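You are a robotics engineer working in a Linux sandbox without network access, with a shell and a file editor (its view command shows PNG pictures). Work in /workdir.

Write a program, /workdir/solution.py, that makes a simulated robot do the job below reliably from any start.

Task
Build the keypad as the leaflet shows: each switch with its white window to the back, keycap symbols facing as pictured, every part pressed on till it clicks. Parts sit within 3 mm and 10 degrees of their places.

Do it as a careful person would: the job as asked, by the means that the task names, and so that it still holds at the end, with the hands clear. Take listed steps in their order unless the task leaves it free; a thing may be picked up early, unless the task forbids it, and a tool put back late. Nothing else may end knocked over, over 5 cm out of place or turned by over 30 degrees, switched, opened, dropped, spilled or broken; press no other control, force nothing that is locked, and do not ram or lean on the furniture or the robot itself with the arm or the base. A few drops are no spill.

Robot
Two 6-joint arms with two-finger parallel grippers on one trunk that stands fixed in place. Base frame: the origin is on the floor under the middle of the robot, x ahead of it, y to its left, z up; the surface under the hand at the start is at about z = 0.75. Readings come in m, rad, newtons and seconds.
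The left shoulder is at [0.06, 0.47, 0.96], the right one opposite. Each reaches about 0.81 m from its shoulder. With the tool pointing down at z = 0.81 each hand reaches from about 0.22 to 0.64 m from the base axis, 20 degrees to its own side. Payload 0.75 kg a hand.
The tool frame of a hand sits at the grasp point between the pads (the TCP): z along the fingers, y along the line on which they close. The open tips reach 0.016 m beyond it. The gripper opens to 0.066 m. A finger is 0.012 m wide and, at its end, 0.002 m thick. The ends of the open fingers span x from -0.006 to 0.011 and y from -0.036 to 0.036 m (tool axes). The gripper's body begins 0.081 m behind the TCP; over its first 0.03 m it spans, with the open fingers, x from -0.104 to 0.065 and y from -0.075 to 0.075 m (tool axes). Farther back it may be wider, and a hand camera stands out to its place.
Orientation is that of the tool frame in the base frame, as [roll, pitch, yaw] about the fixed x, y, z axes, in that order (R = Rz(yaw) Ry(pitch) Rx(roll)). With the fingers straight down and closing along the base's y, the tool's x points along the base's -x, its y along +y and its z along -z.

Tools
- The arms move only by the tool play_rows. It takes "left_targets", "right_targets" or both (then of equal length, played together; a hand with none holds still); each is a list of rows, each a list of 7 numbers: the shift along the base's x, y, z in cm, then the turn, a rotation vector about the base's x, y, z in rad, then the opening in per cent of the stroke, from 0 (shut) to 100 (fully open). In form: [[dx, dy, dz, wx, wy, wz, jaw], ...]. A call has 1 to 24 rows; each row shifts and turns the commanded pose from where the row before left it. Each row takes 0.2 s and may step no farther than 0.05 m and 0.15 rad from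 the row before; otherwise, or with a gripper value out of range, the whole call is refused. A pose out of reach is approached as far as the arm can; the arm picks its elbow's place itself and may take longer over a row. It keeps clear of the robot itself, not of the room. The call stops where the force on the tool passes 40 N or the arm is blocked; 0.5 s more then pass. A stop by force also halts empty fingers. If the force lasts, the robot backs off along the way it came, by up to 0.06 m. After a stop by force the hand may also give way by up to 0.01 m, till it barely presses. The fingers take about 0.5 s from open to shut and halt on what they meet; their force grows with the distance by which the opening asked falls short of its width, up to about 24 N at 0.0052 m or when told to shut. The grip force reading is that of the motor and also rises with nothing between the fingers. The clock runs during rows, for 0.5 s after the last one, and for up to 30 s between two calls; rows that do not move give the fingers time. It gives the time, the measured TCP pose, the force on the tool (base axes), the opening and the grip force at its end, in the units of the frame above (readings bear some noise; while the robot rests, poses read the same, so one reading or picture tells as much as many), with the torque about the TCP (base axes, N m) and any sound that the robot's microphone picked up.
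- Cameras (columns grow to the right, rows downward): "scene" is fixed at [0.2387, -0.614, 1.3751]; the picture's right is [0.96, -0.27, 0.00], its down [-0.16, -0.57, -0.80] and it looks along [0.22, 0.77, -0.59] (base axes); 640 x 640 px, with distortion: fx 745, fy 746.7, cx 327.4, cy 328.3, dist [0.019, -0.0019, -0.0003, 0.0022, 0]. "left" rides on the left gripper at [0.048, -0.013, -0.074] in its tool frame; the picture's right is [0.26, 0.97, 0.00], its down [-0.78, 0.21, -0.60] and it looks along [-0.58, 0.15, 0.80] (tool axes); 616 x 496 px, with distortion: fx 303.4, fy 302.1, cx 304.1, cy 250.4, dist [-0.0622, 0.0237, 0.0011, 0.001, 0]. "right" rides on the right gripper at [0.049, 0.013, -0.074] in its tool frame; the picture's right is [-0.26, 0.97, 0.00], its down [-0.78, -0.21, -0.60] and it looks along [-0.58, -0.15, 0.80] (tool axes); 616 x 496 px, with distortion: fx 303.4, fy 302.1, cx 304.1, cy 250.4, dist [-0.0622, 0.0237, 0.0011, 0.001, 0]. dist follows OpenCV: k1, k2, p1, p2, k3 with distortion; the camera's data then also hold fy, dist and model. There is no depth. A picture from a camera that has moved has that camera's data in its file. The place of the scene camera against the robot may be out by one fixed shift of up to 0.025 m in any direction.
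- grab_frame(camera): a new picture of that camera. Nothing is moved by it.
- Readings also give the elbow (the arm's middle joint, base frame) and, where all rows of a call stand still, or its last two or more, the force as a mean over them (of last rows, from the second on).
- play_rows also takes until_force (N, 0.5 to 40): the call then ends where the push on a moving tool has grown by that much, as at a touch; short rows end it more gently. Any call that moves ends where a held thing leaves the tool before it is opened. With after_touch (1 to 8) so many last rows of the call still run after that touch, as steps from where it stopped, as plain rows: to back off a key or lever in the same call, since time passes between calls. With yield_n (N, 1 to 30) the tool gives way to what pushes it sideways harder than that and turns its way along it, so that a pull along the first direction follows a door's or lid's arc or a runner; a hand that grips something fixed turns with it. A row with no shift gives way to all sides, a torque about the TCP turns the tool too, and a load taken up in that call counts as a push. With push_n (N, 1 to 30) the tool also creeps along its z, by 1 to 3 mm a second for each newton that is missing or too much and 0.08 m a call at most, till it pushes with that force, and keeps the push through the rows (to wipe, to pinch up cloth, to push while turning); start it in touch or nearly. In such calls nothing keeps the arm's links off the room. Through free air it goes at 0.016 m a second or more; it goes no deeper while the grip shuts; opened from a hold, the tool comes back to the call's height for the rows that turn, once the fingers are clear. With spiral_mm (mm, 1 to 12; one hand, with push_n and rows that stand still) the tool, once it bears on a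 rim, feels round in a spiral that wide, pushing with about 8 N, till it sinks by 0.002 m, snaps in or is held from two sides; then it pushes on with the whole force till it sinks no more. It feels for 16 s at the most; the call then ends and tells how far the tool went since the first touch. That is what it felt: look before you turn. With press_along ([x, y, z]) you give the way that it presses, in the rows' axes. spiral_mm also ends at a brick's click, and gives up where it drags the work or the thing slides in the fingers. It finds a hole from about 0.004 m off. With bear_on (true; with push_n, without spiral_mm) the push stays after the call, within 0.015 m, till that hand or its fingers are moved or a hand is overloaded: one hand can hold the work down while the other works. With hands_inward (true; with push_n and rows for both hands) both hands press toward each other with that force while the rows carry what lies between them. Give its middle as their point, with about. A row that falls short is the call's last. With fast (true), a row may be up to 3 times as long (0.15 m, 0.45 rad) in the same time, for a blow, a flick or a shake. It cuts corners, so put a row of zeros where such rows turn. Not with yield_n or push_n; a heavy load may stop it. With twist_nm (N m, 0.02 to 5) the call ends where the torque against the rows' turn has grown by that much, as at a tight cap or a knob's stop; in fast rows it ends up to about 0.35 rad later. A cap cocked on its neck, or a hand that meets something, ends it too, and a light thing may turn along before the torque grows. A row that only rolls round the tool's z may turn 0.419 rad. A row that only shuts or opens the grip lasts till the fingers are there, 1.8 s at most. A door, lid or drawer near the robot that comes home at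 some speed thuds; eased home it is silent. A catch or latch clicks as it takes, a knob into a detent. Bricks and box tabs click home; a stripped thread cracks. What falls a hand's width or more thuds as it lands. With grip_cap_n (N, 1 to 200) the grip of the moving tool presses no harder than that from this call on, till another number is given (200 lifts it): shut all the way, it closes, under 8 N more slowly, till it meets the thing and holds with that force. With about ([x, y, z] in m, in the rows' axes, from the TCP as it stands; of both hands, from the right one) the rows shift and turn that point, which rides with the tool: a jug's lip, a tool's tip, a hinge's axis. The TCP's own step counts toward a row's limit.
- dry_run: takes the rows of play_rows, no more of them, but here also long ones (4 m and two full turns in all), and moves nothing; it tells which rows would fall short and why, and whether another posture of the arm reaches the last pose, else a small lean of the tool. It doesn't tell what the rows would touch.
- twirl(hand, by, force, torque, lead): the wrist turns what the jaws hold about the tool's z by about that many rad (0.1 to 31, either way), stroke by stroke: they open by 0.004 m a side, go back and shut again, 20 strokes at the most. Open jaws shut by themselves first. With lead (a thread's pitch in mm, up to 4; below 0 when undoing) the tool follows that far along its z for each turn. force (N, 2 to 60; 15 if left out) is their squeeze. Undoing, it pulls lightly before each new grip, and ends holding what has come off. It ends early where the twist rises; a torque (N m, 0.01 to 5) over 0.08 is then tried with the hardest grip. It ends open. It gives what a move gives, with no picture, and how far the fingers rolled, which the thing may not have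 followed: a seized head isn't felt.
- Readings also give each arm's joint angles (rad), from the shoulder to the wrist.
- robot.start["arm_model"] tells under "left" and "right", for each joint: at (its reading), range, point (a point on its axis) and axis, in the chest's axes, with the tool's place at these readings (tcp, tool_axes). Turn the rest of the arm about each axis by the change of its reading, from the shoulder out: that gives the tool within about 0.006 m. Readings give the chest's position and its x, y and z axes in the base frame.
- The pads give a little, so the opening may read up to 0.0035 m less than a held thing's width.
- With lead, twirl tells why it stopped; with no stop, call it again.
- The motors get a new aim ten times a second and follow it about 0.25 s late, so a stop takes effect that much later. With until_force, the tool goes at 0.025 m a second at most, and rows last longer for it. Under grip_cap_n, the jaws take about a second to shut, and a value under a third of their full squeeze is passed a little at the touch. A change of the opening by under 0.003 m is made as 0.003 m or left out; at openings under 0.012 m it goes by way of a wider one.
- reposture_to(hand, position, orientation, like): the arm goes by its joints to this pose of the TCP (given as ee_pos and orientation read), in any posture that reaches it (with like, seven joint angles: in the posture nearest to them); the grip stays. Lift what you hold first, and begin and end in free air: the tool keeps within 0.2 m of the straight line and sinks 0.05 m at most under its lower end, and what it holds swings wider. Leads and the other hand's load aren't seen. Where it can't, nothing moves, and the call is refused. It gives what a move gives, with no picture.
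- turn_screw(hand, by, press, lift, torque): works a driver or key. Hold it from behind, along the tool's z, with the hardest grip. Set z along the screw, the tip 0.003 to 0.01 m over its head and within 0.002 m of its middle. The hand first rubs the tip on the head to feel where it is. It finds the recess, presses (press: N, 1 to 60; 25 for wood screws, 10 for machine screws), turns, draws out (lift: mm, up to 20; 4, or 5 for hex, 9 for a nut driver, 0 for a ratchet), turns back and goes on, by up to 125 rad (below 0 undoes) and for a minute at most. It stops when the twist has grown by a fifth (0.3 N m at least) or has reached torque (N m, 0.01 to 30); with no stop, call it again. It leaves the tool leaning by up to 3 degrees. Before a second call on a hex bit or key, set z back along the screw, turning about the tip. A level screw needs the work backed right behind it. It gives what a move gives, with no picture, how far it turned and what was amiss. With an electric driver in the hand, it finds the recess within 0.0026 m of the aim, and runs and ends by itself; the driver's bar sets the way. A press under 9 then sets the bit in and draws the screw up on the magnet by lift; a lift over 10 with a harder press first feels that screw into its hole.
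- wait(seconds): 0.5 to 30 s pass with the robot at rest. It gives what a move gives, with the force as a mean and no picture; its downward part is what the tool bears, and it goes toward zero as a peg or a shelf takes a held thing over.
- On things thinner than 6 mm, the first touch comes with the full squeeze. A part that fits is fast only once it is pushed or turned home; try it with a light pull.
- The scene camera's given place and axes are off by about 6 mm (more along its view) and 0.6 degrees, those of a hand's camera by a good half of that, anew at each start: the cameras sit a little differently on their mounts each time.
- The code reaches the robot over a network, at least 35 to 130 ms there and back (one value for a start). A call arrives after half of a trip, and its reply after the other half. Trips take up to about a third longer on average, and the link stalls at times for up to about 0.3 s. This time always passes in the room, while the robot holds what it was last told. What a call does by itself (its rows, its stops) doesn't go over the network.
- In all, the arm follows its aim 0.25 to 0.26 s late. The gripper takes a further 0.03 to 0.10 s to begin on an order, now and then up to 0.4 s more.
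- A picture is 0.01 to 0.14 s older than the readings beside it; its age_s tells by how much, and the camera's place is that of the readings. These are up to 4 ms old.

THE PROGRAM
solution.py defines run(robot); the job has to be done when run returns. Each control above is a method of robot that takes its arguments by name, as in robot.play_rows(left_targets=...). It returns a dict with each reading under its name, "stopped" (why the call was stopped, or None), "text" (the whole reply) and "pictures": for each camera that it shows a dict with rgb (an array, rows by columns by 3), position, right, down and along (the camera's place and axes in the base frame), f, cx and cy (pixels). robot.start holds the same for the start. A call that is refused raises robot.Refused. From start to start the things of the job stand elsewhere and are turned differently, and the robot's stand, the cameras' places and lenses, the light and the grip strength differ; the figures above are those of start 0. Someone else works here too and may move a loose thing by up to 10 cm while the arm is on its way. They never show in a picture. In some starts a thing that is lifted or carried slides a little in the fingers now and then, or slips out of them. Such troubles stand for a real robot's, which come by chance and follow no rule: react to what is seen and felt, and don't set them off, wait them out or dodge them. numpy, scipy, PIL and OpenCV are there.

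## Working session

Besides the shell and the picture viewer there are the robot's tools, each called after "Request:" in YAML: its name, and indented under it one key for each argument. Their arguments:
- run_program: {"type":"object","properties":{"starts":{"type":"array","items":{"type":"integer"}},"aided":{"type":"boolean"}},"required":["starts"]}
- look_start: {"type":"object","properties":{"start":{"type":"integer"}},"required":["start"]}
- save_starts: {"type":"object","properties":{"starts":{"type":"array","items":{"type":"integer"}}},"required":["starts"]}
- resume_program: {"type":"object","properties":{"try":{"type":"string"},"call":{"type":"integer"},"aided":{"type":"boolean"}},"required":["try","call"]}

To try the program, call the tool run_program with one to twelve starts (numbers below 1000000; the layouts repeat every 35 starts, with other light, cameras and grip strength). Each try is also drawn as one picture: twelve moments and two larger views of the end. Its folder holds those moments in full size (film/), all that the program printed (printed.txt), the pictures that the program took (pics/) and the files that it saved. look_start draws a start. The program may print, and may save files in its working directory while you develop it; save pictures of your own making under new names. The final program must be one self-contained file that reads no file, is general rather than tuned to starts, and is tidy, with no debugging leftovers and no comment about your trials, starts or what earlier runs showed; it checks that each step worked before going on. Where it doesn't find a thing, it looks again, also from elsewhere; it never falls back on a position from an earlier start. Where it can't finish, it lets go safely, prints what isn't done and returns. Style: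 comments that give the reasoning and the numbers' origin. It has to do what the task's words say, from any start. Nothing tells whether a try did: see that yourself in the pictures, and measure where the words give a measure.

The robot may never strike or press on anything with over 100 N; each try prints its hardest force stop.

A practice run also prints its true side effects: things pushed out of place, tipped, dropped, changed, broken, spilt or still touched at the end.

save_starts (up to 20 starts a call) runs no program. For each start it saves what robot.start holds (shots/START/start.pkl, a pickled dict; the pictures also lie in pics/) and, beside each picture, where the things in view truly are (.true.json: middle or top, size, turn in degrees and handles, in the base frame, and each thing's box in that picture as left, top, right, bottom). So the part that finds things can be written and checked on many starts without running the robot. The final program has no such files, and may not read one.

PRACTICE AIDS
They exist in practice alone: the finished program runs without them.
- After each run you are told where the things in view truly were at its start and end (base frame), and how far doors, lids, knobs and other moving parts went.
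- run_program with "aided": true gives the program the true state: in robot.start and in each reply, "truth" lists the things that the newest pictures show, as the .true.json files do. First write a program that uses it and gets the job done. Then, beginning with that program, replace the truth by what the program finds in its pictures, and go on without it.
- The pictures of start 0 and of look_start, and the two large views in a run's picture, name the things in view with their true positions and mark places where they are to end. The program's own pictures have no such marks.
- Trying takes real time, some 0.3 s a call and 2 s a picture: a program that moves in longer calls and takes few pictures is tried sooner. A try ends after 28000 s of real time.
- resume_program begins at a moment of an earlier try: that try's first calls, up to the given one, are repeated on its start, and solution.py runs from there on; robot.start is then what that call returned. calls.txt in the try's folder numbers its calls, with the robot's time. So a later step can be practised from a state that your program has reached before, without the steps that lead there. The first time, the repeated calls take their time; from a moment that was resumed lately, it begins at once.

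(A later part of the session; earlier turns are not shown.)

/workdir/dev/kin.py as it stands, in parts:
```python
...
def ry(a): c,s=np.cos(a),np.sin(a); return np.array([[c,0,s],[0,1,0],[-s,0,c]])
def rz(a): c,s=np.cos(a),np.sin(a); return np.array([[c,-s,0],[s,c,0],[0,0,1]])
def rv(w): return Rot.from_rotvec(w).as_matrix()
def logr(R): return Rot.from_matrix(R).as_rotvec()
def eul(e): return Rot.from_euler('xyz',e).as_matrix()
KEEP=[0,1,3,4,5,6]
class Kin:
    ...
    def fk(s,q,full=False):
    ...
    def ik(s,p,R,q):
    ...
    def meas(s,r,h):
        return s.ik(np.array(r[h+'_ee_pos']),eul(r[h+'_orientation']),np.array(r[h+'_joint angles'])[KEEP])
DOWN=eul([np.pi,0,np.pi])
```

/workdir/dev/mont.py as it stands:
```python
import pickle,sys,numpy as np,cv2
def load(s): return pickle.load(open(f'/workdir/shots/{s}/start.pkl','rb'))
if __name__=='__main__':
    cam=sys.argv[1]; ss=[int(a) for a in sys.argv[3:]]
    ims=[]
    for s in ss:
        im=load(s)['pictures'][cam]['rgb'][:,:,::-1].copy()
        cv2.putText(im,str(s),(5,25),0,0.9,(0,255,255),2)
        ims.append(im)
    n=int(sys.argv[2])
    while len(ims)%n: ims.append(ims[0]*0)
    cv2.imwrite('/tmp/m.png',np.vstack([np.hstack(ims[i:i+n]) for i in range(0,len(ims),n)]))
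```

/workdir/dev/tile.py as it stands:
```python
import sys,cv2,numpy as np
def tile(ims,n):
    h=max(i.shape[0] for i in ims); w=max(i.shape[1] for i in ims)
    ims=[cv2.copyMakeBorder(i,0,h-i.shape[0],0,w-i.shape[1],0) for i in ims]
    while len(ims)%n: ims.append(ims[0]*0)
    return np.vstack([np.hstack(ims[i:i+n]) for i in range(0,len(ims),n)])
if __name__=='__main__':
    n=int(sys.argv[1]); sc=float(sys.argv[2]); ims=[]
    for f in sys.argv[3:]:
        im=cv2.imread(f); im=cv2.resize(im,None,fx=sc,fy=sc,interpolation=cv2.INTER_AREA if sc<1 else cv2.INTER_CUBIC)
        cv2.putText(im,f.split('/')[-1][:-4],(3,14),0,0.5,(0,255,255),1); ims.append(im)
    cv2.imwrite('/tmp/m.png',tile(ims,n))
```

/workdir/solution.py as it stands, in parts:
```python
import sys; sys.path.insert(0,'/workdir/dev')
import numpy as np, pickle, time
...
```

```bash
cd /workdir; cat > dev/an1.py <<'E'
import sys;sys.path.insert(0,'/workdir/dev')
import pickle,numpy as np
from kin import *
import matplotlib; matplotlib.use('Agg'); import matplotlib.pyplot as plt
np.set_printoptions(precision=2,suppress=True,linewidth=150)
fig,ax=plt.subplots(4,6,figsize=(20,12))
for row,(st,h) in enumerate([(10,'left'),(10,'right'),(16,'left'),(45,'left')]):
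    _,_,log=pickle.load(open(f'runs/005_start{st}/log.pkl','rb'))
    k=Kin(h)
    qc=np.array([l[0][h] for l in log]); q=np.array([k.meas(l[1],h) for l in log])
    qr=np.array([np.array(l[1][h+'_joint angles'])[KEEP] for l in log])
    print('fk vs joints',np.abs(q-qr).max(0)*1000)
    tau=np.array([k.fk(a,True)[2].T@np.r_[l[1][h+'_force'],l[1][h+'_torque']] for a,l in zip(q,log)])
    e=(qc-q)[1:]*1000; dq=np.diff(q,axis=0)*1000
    for j in range(6):
        ax[row,j].scatter(np.clip(dq[:,j],-40,40),e[:,j],s=8,c=[l[3] for l in log[1:]]);ax[row,j].grid()
    print(st,h,'K',[np.round(np.polyfit((qc-q)[:,j],tau[:,j],1),2).tolist() for j in range(6)])
plt.tight_layout();plt.savefig('/tmp/m.png',dpi=80)
E
python3 dev/an1.py
```

```text
Traceback (most recent call last):
  File "/workdir/dev/an1.py", line 4, in <module>
    import matplotlib; matplotlib.use('Agg'); import matplotlib.pyplot as plt
    ^^^^^^^^^^^^^^^^^
ModuleNotFoundError: No module named 'matplotlib'
```

View /tmp/m.png

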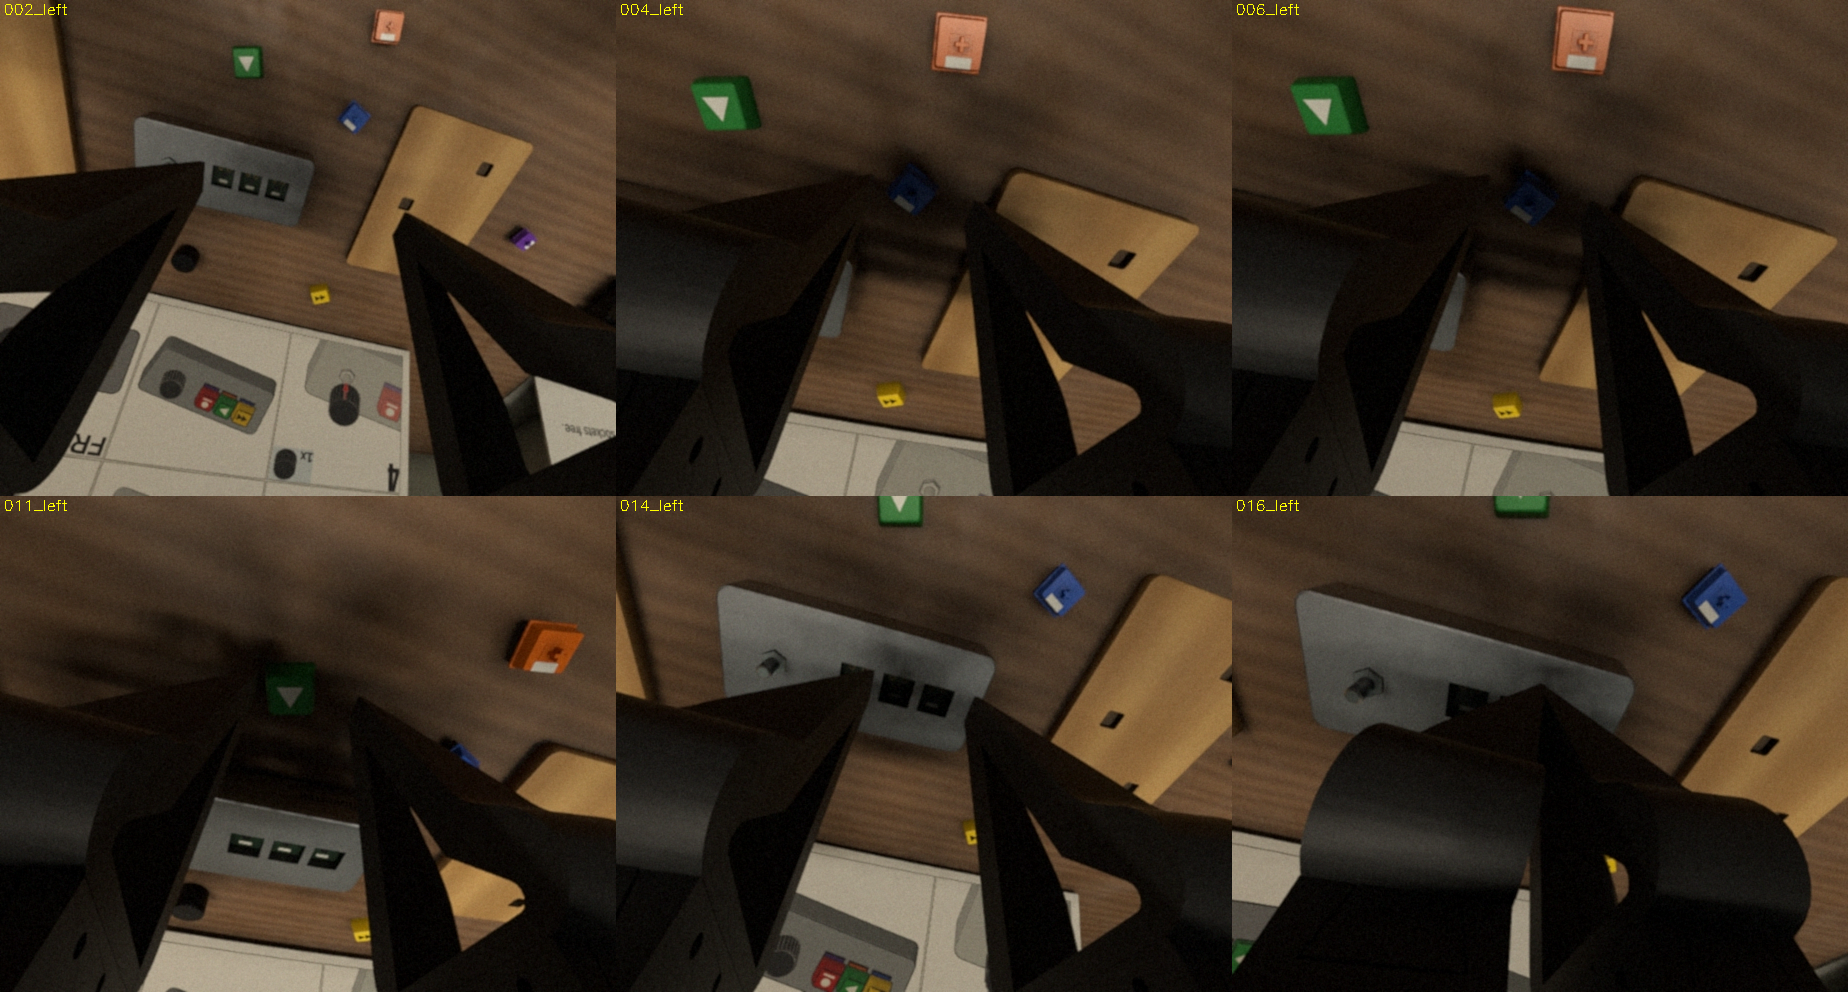

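```bash
cd /workdir; cat > dev/plot.py <<'E'
import numpy as np,cv2
from tile import tile
COL=[(200,0,0),(0,0,220),(0,150,0),(0,140,220),(160,0,160),(0,0,0)]
def scatter(x,y,c=None,title='',W=260,H=220,line=False):
    im=np.full((H,W,3),255,np.uint8); x=np.asarray(x,float);y=np.asarray(y,float)
    x0,x1,y0,y1=x.min(),x.max(),y.min(),y.max(); x1+=1e-9;y1+=1e-9
    f=lambda a,b:(int(35+(a-x0)/(x1-x0)*(W-45)),int(H-18-(b-y0)/(y1-y0)*(H-36)))
    if x0<0<x1: cv2.line(im,f(0,y0),f(0,y1),(200,200,200))
    if y0<0<y1: cv2.line(im,f(x0,0),f(x1,0),(200,200,200))
    for i in range(len(x)):
        cv2.circle(im,f(x[i],y[i]),2,COL[0 if c is None else int(c[i])%6],-1)
        if line and i: cv2.line(im,f(x[i-1],y[i-1]),f(x[i],y[i]),(150,150,150))
    for t,p in [(f'{y1:.3g}',(0,22)),(f'{y0:.3g}',(0,H-20)),(f'{x0:.3g}',(30,H-4)),(f'{x1:.3g}',(W-40,H-4)),(title,(70,12))]: cv2.putText(im,t,p,0,.4,(0,0,0))
    return im
def save(ims,n): cv2.imwrite('/tmp/m.png',tile(ims,n))
E
sed -i 's/^import matplotlib.*/from plot import */; s/^fig,ax.*/ims=[]/; s/ax\[row,j\].scatter.*/ims.append(scatter(np.clip(dq[:,j],-40,40),e[:,j],[l[3]>0 for l in log[1:]],f"{st} {h} j{j+1}"))/; s/^plt.tight.*/save(ims,6)/' dev/an1.py; python3 dev/an1.py
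```

```text
fk vs joints [2.58 2.4  3.6  3.45 3.48 4.83]
10 left K [[-15.65, -0.0], [-47.27, 0.52], [-177.48, -1.89], [0.55, -0.0], [15.09, -0.02], [-1.57, -0.01]]
fk vs joints [2.46 2.12 2.12 2.69 2.86 4.24]
10 right K [[-15.65, 0.02], [-41.54, 0.64], [-211.16, -1.52], [-1.22, -0.02], [-2.52, -0.3], [-0.59, 0.0]]
fk vs joints [2.01 2.46 3.55 2.7  2.74 3.21]
16 left K [[-13.44, -0.06], [-46.67, 0.16], [-191.38, 0.11], [1.71, -0.02], [7.02, 0.16], [-3.56, -0.01]]
fk vs joints [1.86 2.13 2.28 2.95 3.42 4.02]
45 left K [[-24.33, -0.03], [-51.94, 0.37], [-207.44, -1.96], [-2.97, 0.02], [60.06, -0.11], [-3.92, -0.01]]
```

View /tmp/m.png

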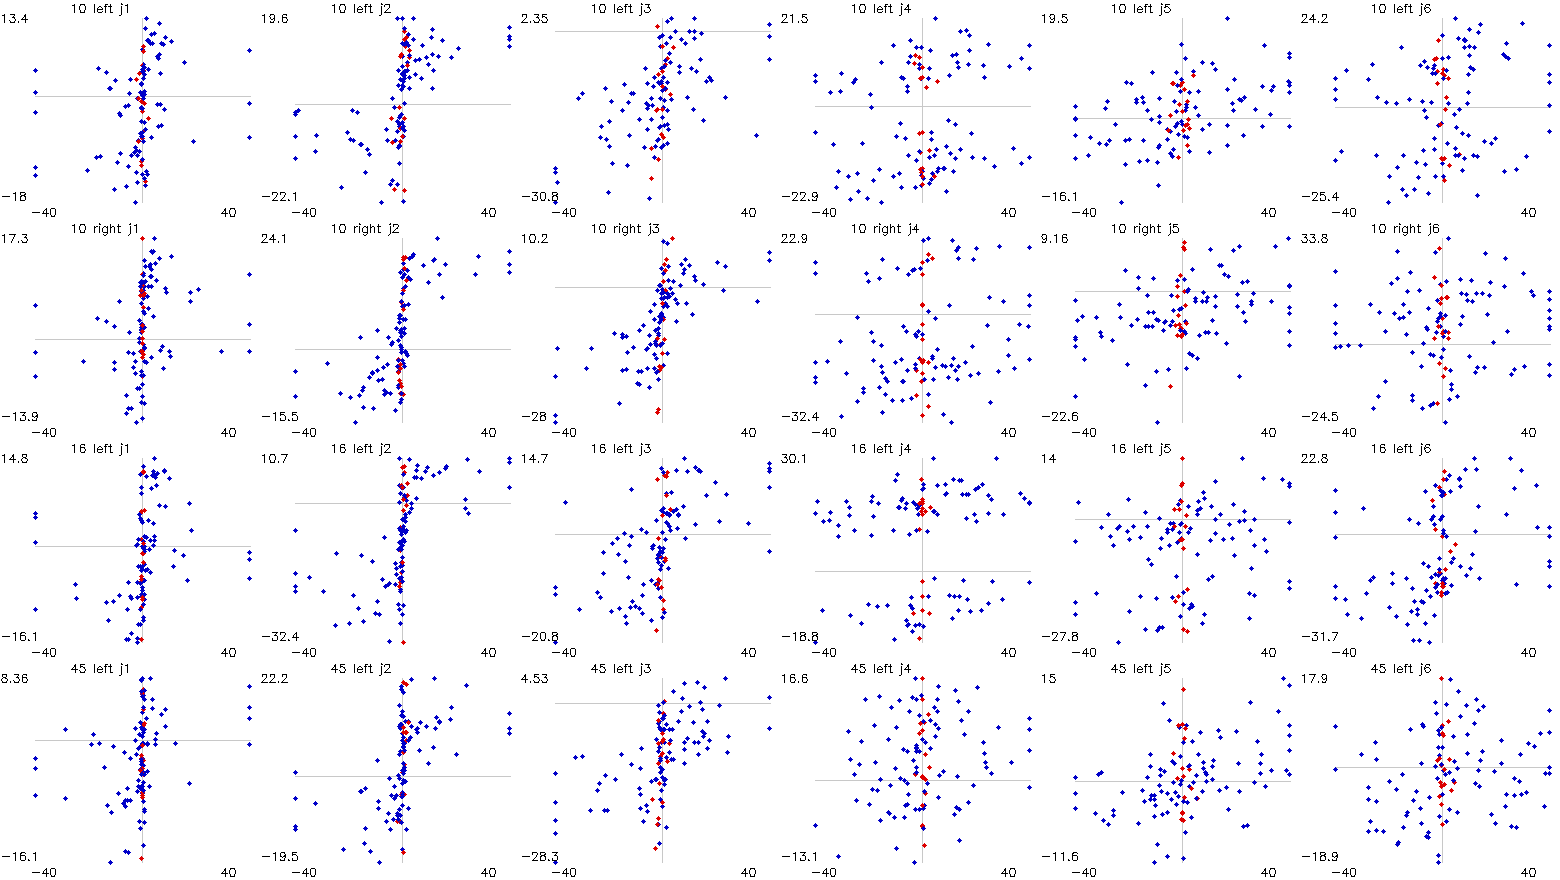

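```bash
cd /workdir; cat > dev/an1.py <<'E'
import sys;sys.path.insert(0,'/workdir/dev')
import pickle,numpy as np
from kin import *
from plot import *
from mont import load
from scipy.optimize import least_squares
np.set_printoptions(precision=2,suppress=True,linewidth=150)
ims=[]
for row,(st,h) in enumerate([(10,'left'),(10,'right'),(16,'left'),(25,'right')]):
    _,_,log=pickle.load(open(f'runs/005_start{st}/log.pkl','rb'))
    k=Kin(h); s=load(st)
    qc=np.array([l[0][h] for l in log]); q=np.array([k.meas(l[1],h) for l in log])
    qr=np.array([np.array(l[1][h+'_joint angles'])[KEEP] for l in log])
    print('fk vs joints',np.std(q-qr,0)*1000)
    tau=np.array([k.fk(a,True)[2].T@np.r_[l[1][h+'_force'],l[1][h+'_torque']] for a,l in zip(q,log)])
    R0=eul(s[h+'_orientation']); PR=[k.fk(a) for a in qc]
    def qq(x): return np.array([k.ik(p+x[:3],R@rv(x[3:6]),a) for (p,R),a in zip(PR,qc)])
    def res(x):
        e=qq(x)-qr; out=[]
        for j in range(6):
            A=np.c_[tau[:,j],np.ones(len(e))] if j<3 else np.c_[tau[:,j]]
            out.append(e[:,j]-A@np.linalg.lstsq(A,e[:,j],rcond=None)[0])
        return np.concatenate(out)*1000
    f=least_squares(res,np.zeros(6),max_nfev=5,diff_step=None,x_scale=1e-3)
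    print(st,h,'off',f.x*1000,'expected rot',logr(R0.T@DOWN)*1000,'res',f.fun.reshape(6,-1).std(1))
    qc=qq(f.x)
    e=(qc-qr)[1:]*1000; dq=np.diff(qr,axis=0)*1000
    for j in range(6):
        if row%2==0: ims.append(scatter(np.clip(dq[:,j],-40,40),e[:,j],[l[3]>0 for l in log[1:]],f"{st} {h} j{j+1}"))
    for j in range(6):
        if row%2==0: ims.append(scatter(e[:,j],tau[1:,j],[l[3]>0 for l in log[1:]],f"tau {st} {h} j{j+1}"))
save(ims,6)
E
python3 dev/an1.py
```

```text
fk vs joints [0.75 0.82 1.14 1.01 1.13 1.24]
10 left off [0. 0. 0. 0. 0. 0.] expected rot [ 15.62 -13.97  -3.7 ] res [ 6.86  9.    5.67 12.1   6.22 12.58]
fk vs joints [0.71 0.79 0.9  1.03 1.02 1.09]
10 right off [0. 0. 0. 0. 0. 0.] expected rot [-17.61 -11.97   3.7 ] res [ 6.68  9.34  5.04 14.59  6.13 12.54]
fk vs joints [0.84 0.79 1.01 1.08 0.95 1.14]
16 left off [0. 0. 0. 0. 0. 0.] expected rot [  6.63 -18.99  -3.66] res [ 7.2  10.14  5.95 13.16  9.59 12.02]
fk vs joints [0.77 0.68 0.9  0.98 1.04 1.18]
25 right off [0. 0. 0. 0. 0. 0.] expected rot [-13.62 -13.98   3.69] res [ 5.46  8.28  5.48 10.41  5.94  9.73]
```

View /tmp/m.png

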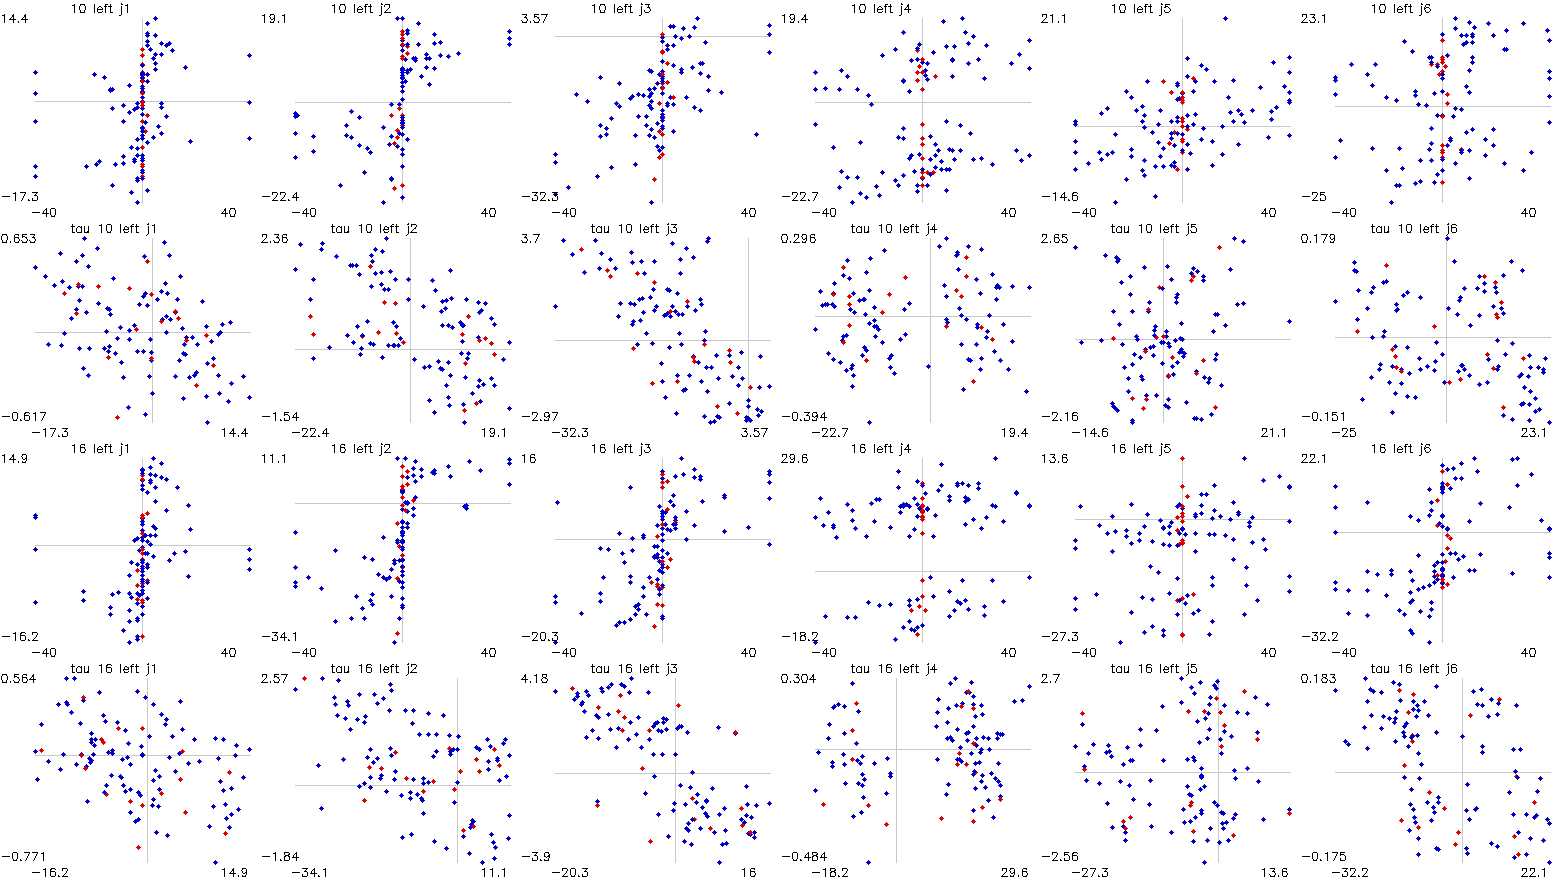

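```bash
cd /workdir; python3 - <<'E'
s=open('dev/an1.py').read()
s=s.replace("f=least_squares(res,np.zeros(6),max_nfev=5,diff_step=None,x_scale=1e-3)","f=least_squares(res,np.zeros(6),jac=lambda x:np.array([(res(x+d)-res(x-d))/2e-4 for d in np.eye(6)*1e-4]).T,max_nfev=6)")
open('dev/an1.py','w').write(s)
E
python3 dev/an1.py
```

```text
fk vs joints [0.75 0.82 1.14 1.01 1.13 1.24]
10 left off [ -0.67  -0.58   8.57  17.58 -13.76  -0.34] expected rot [ 15.62 -13.97  -3.7 ] res [3.06 8.47 4.63 3.53 4.08 3.86]
fk vs joints [0.71 0.79 0.9  1.03 1.02 1.09]
10 right off [  2.24   0.08   9.1  -19.04 -14.53   4.76] expected rot [-17.61 -11.97   3.7 ] res [3.61 8.3  4.7  3.27 3.97 3.81]
fk vs joints [0.84 0.79 1.01 1.08 0.95 1.14]
16 left off [  2.55  -0.53   5.82   3.14 -18.45   1.7 ] expected rot [  6.63 -18.99  -3.66] res [3.81 9.23 4.29 3.54 4.21 4.03]
fk vs joints [0.77 0.68 0.9  0.98 1.04 1.18]
25 right off [  0.25   1.51   5.93 -12.78 -10.98  -4.67] expected rot [-13.62 -13.98   3.69] res [3.88 8.15 5.6  3.16 4.94 4.14]
```

View /tmp/m.png

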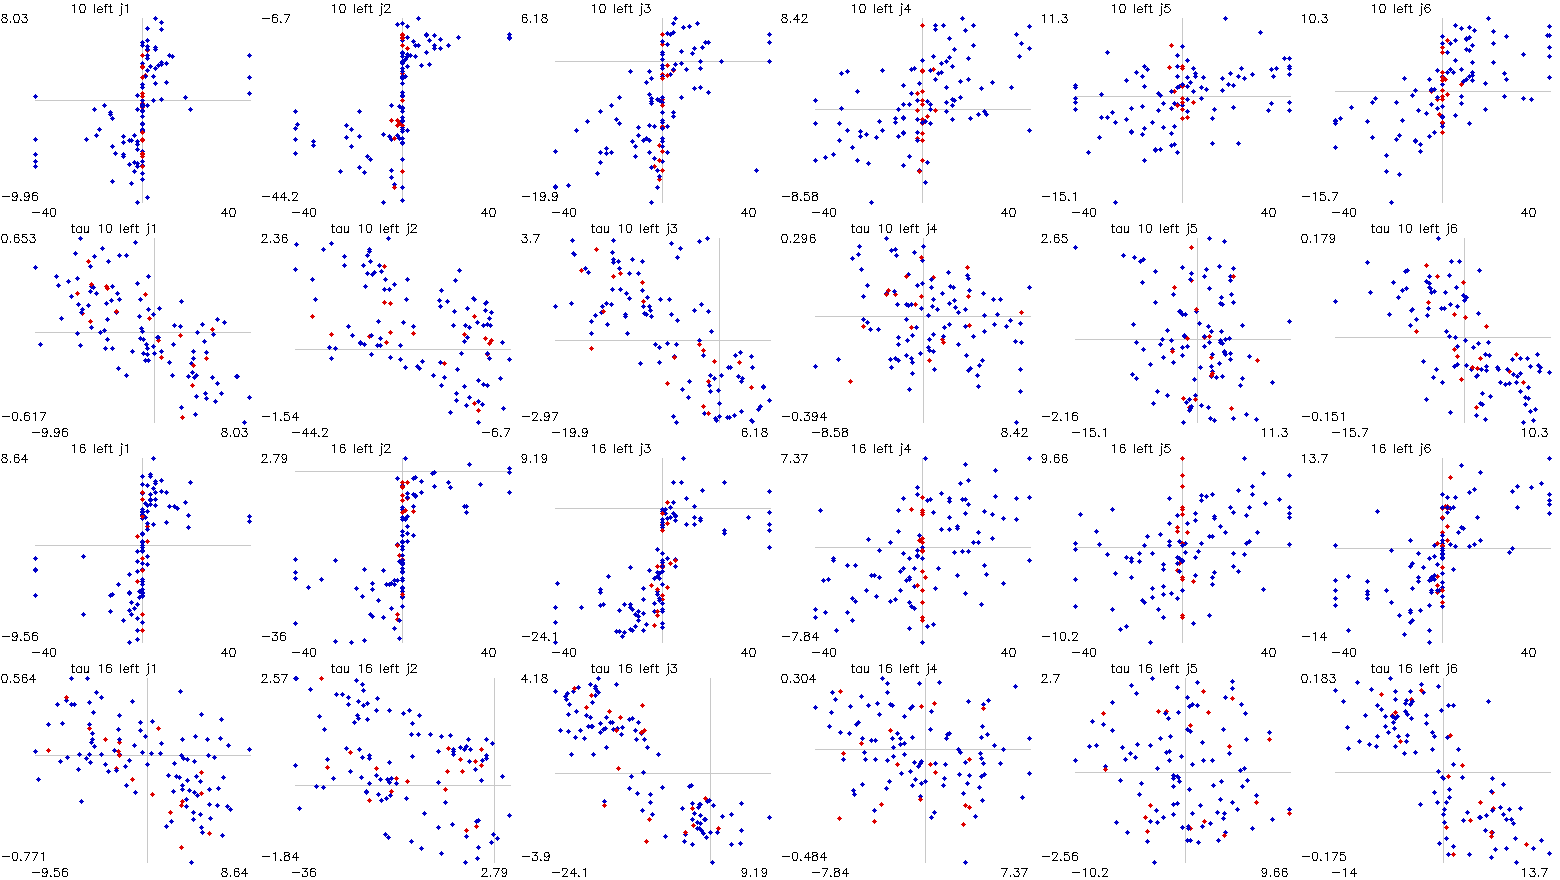

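```bash
cd /workdir; cat > dev/arm0.py <<'E'
import numpy as np, pickle
from kin import *
class Arm0:
    """simple exploratory arm"""
    def __init__(s,robot,h):
        s.robot=robot;s.h=h;s.k=Kin(h);r=robot.start;s.r=r
        s.P=np.array(r[h+'_ee_pos'])+[0,0,.008];s.R=DOWN.copy();s.jaw=100;s.log=[]
        s.q=s.k.meas(r,h)
    def raw(s,p,R,jaw=None,step=.03,hold=0,**k):
        if jaw is not None: s.jaw=jaw
        d=np.array(p)-s.P; w=logr(R@s.R.T)
        n=int(max(1,np.ceil(np.linalg.norm(d)/step),np.ceil(np.linalg.norm(w)/0.13)))
        rows=[list(d*100/n)+list(w/n)+[s.jaw]]*n+[[0]*6+[s.jaw]]*hold
        for i in range(0,len(rows),24):
            s.r=s.robot.play_rows(**{s.h+'_targets':rows[i:i+24]},**k)
        s.P=np.array(p,float);s.R=R
        s.q=s.k.meas(s.r,s.h)
        return s.r
    def pose(s): return np.array(s.r[s.h+'_ee_pos']),eul(s.r[s.h+'_orientation'])
    def go(s,p,R,jaw=None,it=2):
        s.raw(np.array(p)+[0,0,.008],R,jaw)
        for i in range(it):
            a,B=s.pose()
            if np.linalg.norm(a-p)<.003: break
            s.raw(s.P+(p-a),R@B.T@s.R)
    def pic(s,tag=''):
        g=s.robot.grab_frame(camera=s.h)
        d=dict(g['pictures'][s.h]); d['r']={k:v for k,v in s.r.items() if k not in('pictures','truth','text','arm_model')};d['truth']=g.get('truth');d['tag']=tag;d['hand']=s.h
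        s.log.append(d);return d
def find(r,name):
    return next((t for t in r['truth'] if t['name']==name),None)
E
cat > solution.py <<'E'
import sys; sys.path.insert(0,'/workdir/dev')
from arm0 import *
def run(robot):
    a=Arm0(robot,'left'); s=robot.start
    b=Arm0(robot,'right'); b.raw([.25,-.3,1.0],DOWN)
    for name in ['orange key switch','red keycap','volume knob','keypad case','yellow keycap']:
        t=find(s,name); c=np.array(t['centre'])
        zz=0.795 if 'case' not in name else 0.815
        y0=(np.radians(t['yaw'])-.26+np.pi/4)%(np.pi/2)-np.pi/4
        for lean,yaw,off in [(0,y0,.035),(.6,y0,.012),(.6,y0-1.57,.012)]:
            R=rz(yaw)@ry(-lean)@DOWN
            p=np.r_[c[:2],zz]+rz(yaw)@[off,0,0]
            a.raw(np.r_[a.P[:2],.85],a.R);a.raw(np.r_[p[:2],.85],R)
            a.go(p,R); a.pic(name)
    pickle.dump(a.log,open('log.pkl','wb'))
E
```

```text
(no output)
```

Request:
run_program:
  starts: [16]
  aided: true

```text
start 16: the program ran to its end; ended at 90 s after 76 calls; force stops 0; side effects: none; picture: runs/006_start16/film.png
truly, at the start (base frame, m): keypad case middle [0.459, 0.14, 0.767], turned -90.0 degrees; blue key switch middle [0.524, 0.063, 0.759], turned 76.0 degrees; orange key switch middle [0.295, 0.028, 0.759], turned 25.0 degrees; purple key switch middle [0.542, 0.363, 0.759], turned -170.0 degrees; yellow keycap middle [0.353, 0.064, 0.755], turned -125.0 degrees; green keycap middle [0.293, 0.204, 0.755], turned -118.0 degrees; red keycap middle [0.381, 0.206, 0.755], turned 52.0 degrees; volume knob middle [0.327, 0.134, 0.758], turned 12.0 degrees; switch rack middle [0.449, 0.3, 0.755], turned -90.0 degrees; keycap rack middle [0.449, -0.02, 0.755], turned -90.0 degrees;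 red patch lead middle [0.385, 0.597, 0.754]; fuse middle [0.457, -0.203, 0.77], turned -90.0 degrees; yellow power lead middle [0.283, 0.597, 0.752]; fuse cap middle [0.457, -0.255, 0.78], turned -90.0 degrees; preamp valve middle [0.527, -0.203, 0.789], turned -90.0 degrees; preamp valve middle [0.527, -0.255, 0.789], turned -90.0 degrees
truly, at the end (base frame, m): keypad case middle [0.512, 0.171, 0.767], turned -96.0 degrees; blue key switch middle [0.524, 0.063, 0.759], turned 76.0 degrees; orange key switch middle [0.295, 0.028, 0.759], turned 25.0 degrees; purple key switch middle [0.542, 0.363, 0.759], turned -170.0 degrees; yellow keycap middle [0.353, 0.064, 0.755], turned -125.0 degrees; green keycap middle [0.293, 0.204, 0.755], turned -118.0 degrees; red keycap middle [0.381, 0.206, 0.755], turned 52.0 degrees; keycap rack middle [0.449, -0.02, 0.755], turned -90.0 degrees; switch rack middle [0.449, 0.3, 0.755], turned -90.0 degrees; fuse middle [0.457, -0.203, 0.77], turned -90.0 degrees; pilot lamp lens middle [0.457, -0.307, 0.778], turned -90.0 degrees; fuse cap middle [0.457, -0.255, 0.78], turned -90.0 degrees; preamp valve middle [0.527, -0.203, 0.789], turned -90.0 degrees; preamp valve middle [0.527, -0.307, 0.789], turned -90.0 degrees; preamp valve middle [0.527, -0.255, 0.789], turned -90.0 degrees; power valve middle [0.599, -0.203, 0.8], turned -90.0 degrees
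```

```bash
cd /workdir; cat > dev/cam0.py <<'E'
import numpy as np,cv2
def proj(d,P):
    R=np.array([d['right'],d['down'],d['along']]);X=(np.atleast_2d(P)-d['position'])@R.T
    K=np.array([[d['f'],0,d['cx']],[0,d['fy'],d['cy']],[0,0,1]])
    return cv2.projectPoints(X,np.zeros(3),np.zeros(3),K,np.array(d['dist'],float))[0][:,0]
def crop(rgb,u,w,sc,gam=1.):
    im=cv2.getRectSubPix(rgb[:,:,::-1].copy(),(w,w),(float(round(u[0]))-.5*(w%2==0),float(round(u[1]))-.5*(w%2==0)))
    im=cv2.resize(im,None,fx=sc,fy=sc,interpolation=cv2.INTER_CUBIC)
    return (255*np.clip(im/np.percentile(im,99.7),0,1)**gam).astype('uint8')
E
python3 - <<'E'
import sys;sys.path.insert(0,'/workdir/dev')
import pickle,glob
from cam0 import *;from tile import tile
log=pickle.load(open(glob.glob('runs/006_start16/log.pkl')[0],'rb'))
ims=[]
for d in log:
    t=[t for t in d['truth'] if t['name']==d['tag']][0]
    u=proj(d,t['centre'])[0]
    if 'case' in d['tag']: continue
    ims.append(crop(d['rgb'],u,110,3.6,.7))
cv2.imwrite('/tmp/m.png',tile([ims[j*3+i] for i in range(3) for j in range(4)],4))
E
```

```text
(no output)
```

View /tmp/m.png

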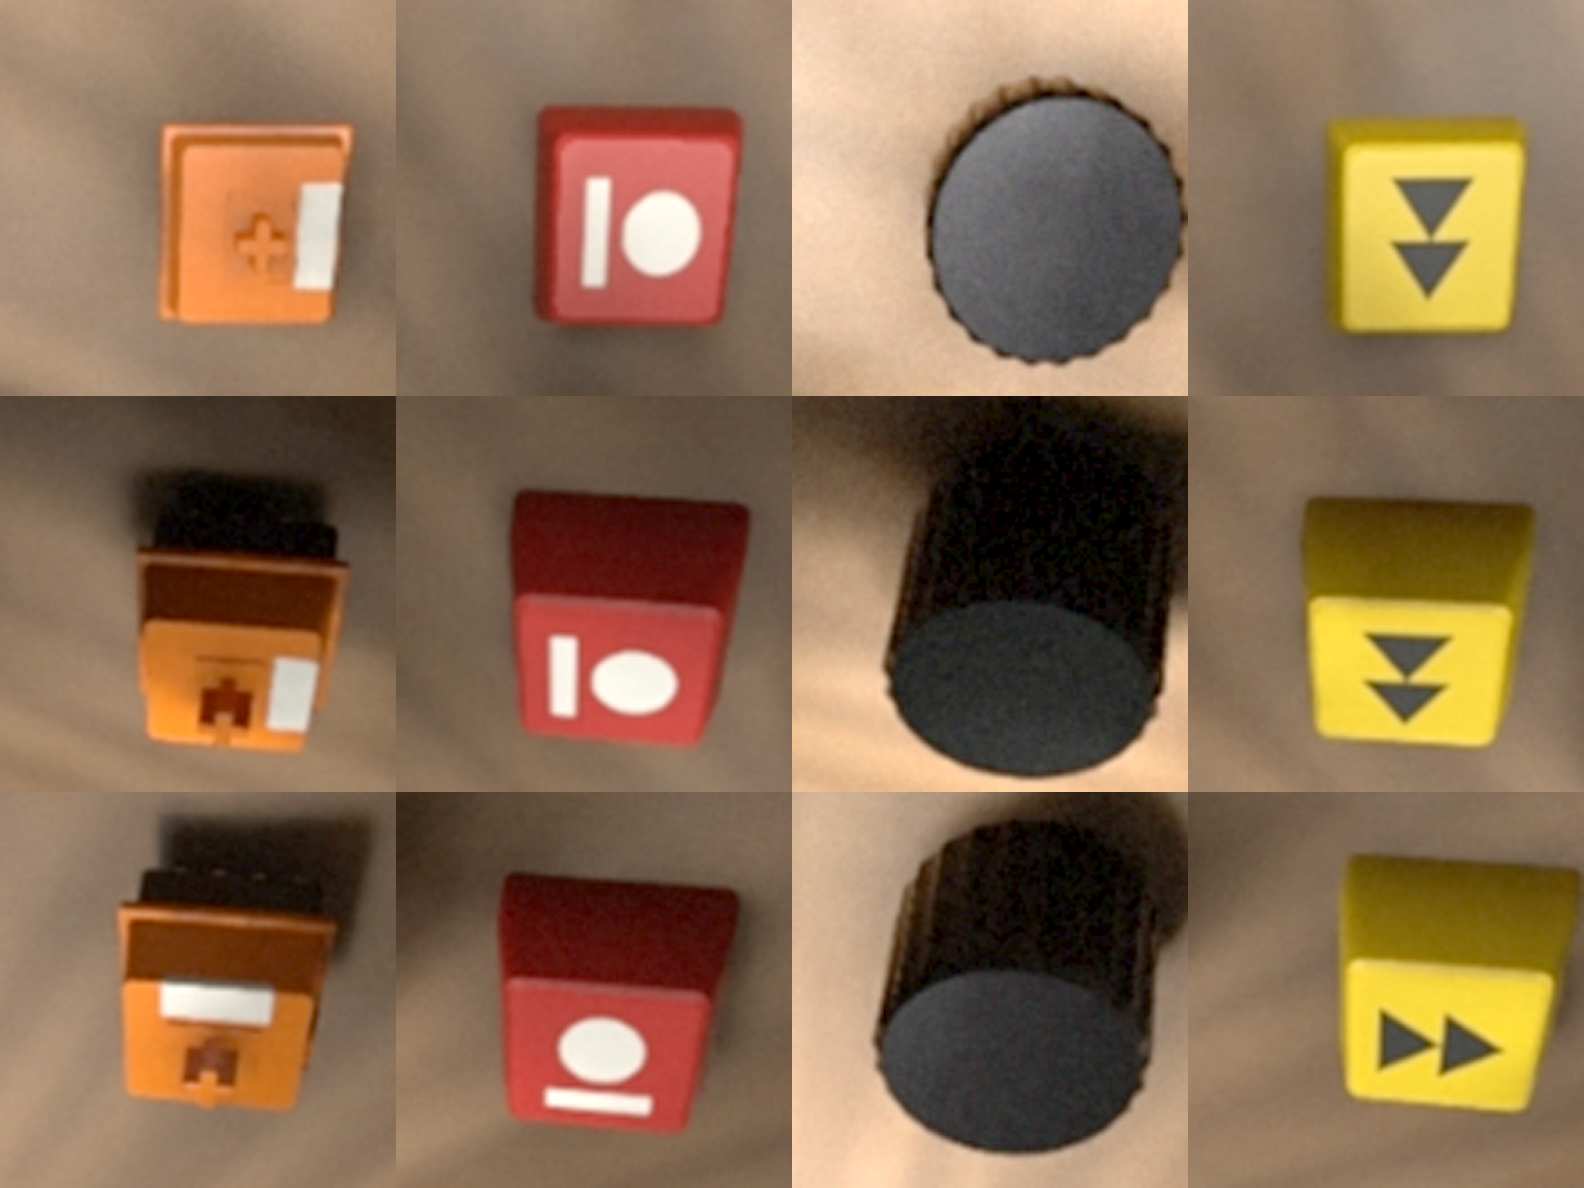

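```bash
cd /workdir; python3 - <<'E'
import pickle
log=pickle.load(open('runs/006_start16/log.pkl','rb'))
for d in log:
    t=[t for t in d['truth'] if t['name']=='keypad case']
    print(d['tag'],d['r']['t'],d['r']['left_ee_pos'],t and (t[0]['centre'],t[0]['yaw']))
E
ls runs/006_start16/pics | grep png | tr '\n' ' '
```

```text
orange key switch 10.0 [0.3284, 0.0347, 0.7923] ([0.459, 0.14, 0.767], -90.0)
orange key switch 15.5 [0.3073, 0.0302, 0.7922] ([0.459, 0.14, 0.767], -90.0)
orange key switch 21.8 [0.298, 0.0155, 0.7945] ([0.459, 0.14, 0.767], -90.0)
red keycap 28.9 [0.4094, 0.2276, 0.794] ([0.512, 0.171, 0.767], -96.0)
red keycap 33.5 [0.3915, 0.2136, 0.7937] ([0.512, 0.171, 0.767], -96.0)
red keycap 40.0 [0.3895, 0.1952, 0.796] ([0.512, 0.171, 0.767], -96.0)
volume knob 45.4 [0.362, 0.1307, 0.795] ([0.512, 0.171, 0.767], -96.0)
volume knob 50.0 [0.3398, 0.1337, 0.7947] ([0.512, 0.171, 0.767], -96.0)
volume knob 55.6 [0.3263, 0.1219, 0.7976] ([0.512, 0.171, 0.767], -96.0)
keypad case 62.3 [0.4883, 0.1341, 0.8049] ([0.512, 0.171, 0.767], -96.0)
keypad case 66.6 [0.4712, 0.1369, 0.8142] ([0.512, 0.171, 0.767], -96.0)
keypad case 72.7 [0.4557, 0.1281, 0.8135] ([0.512, 0.171, 0.767], -96.0)
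yellow keycap 79.3 [0.3812, 0.0875, 0.7966] ([0.512, 0.171, 0.767], -96.0)
yellow keycap 83.2 [0.3624, 0.0719, 0.7967] ([0.512, 0.171, 0.767], -96.0)
yellow keycap 89.4 [0.3596, 0.0542, 0.7943] ([0.512, 0.171, 0.767], -96.0)
000_left.png 000_right.png 000_scene.png 008_left.png 015_left.png 021_left.png 027_left.png 033_left.png 039_left.png 045_left.png 051_left.png 056_left.png 063_left.png 069_left.png 075_left.png 080_left.png 084_left.png 091_left.png 
```

```bash
cd /workdir; python3 - <<'E'
import sys;sys.path.insert(0,'/workdir/dev')
from cam0 import *;from tile import tile
import pickle
log=pickle.load(open('runs/006_start16/log.pkl','rb'))
ims=[]
for d in log[9:12]+log[3:4]:
    im=d['rgb'][:,:,::-1]
    ims.append((255*(im/255.)**.7).astype('uint8'))
cv2.imwrite('/tmp/m.png',tile(ims,2))
E
```

```text
(no output)
```

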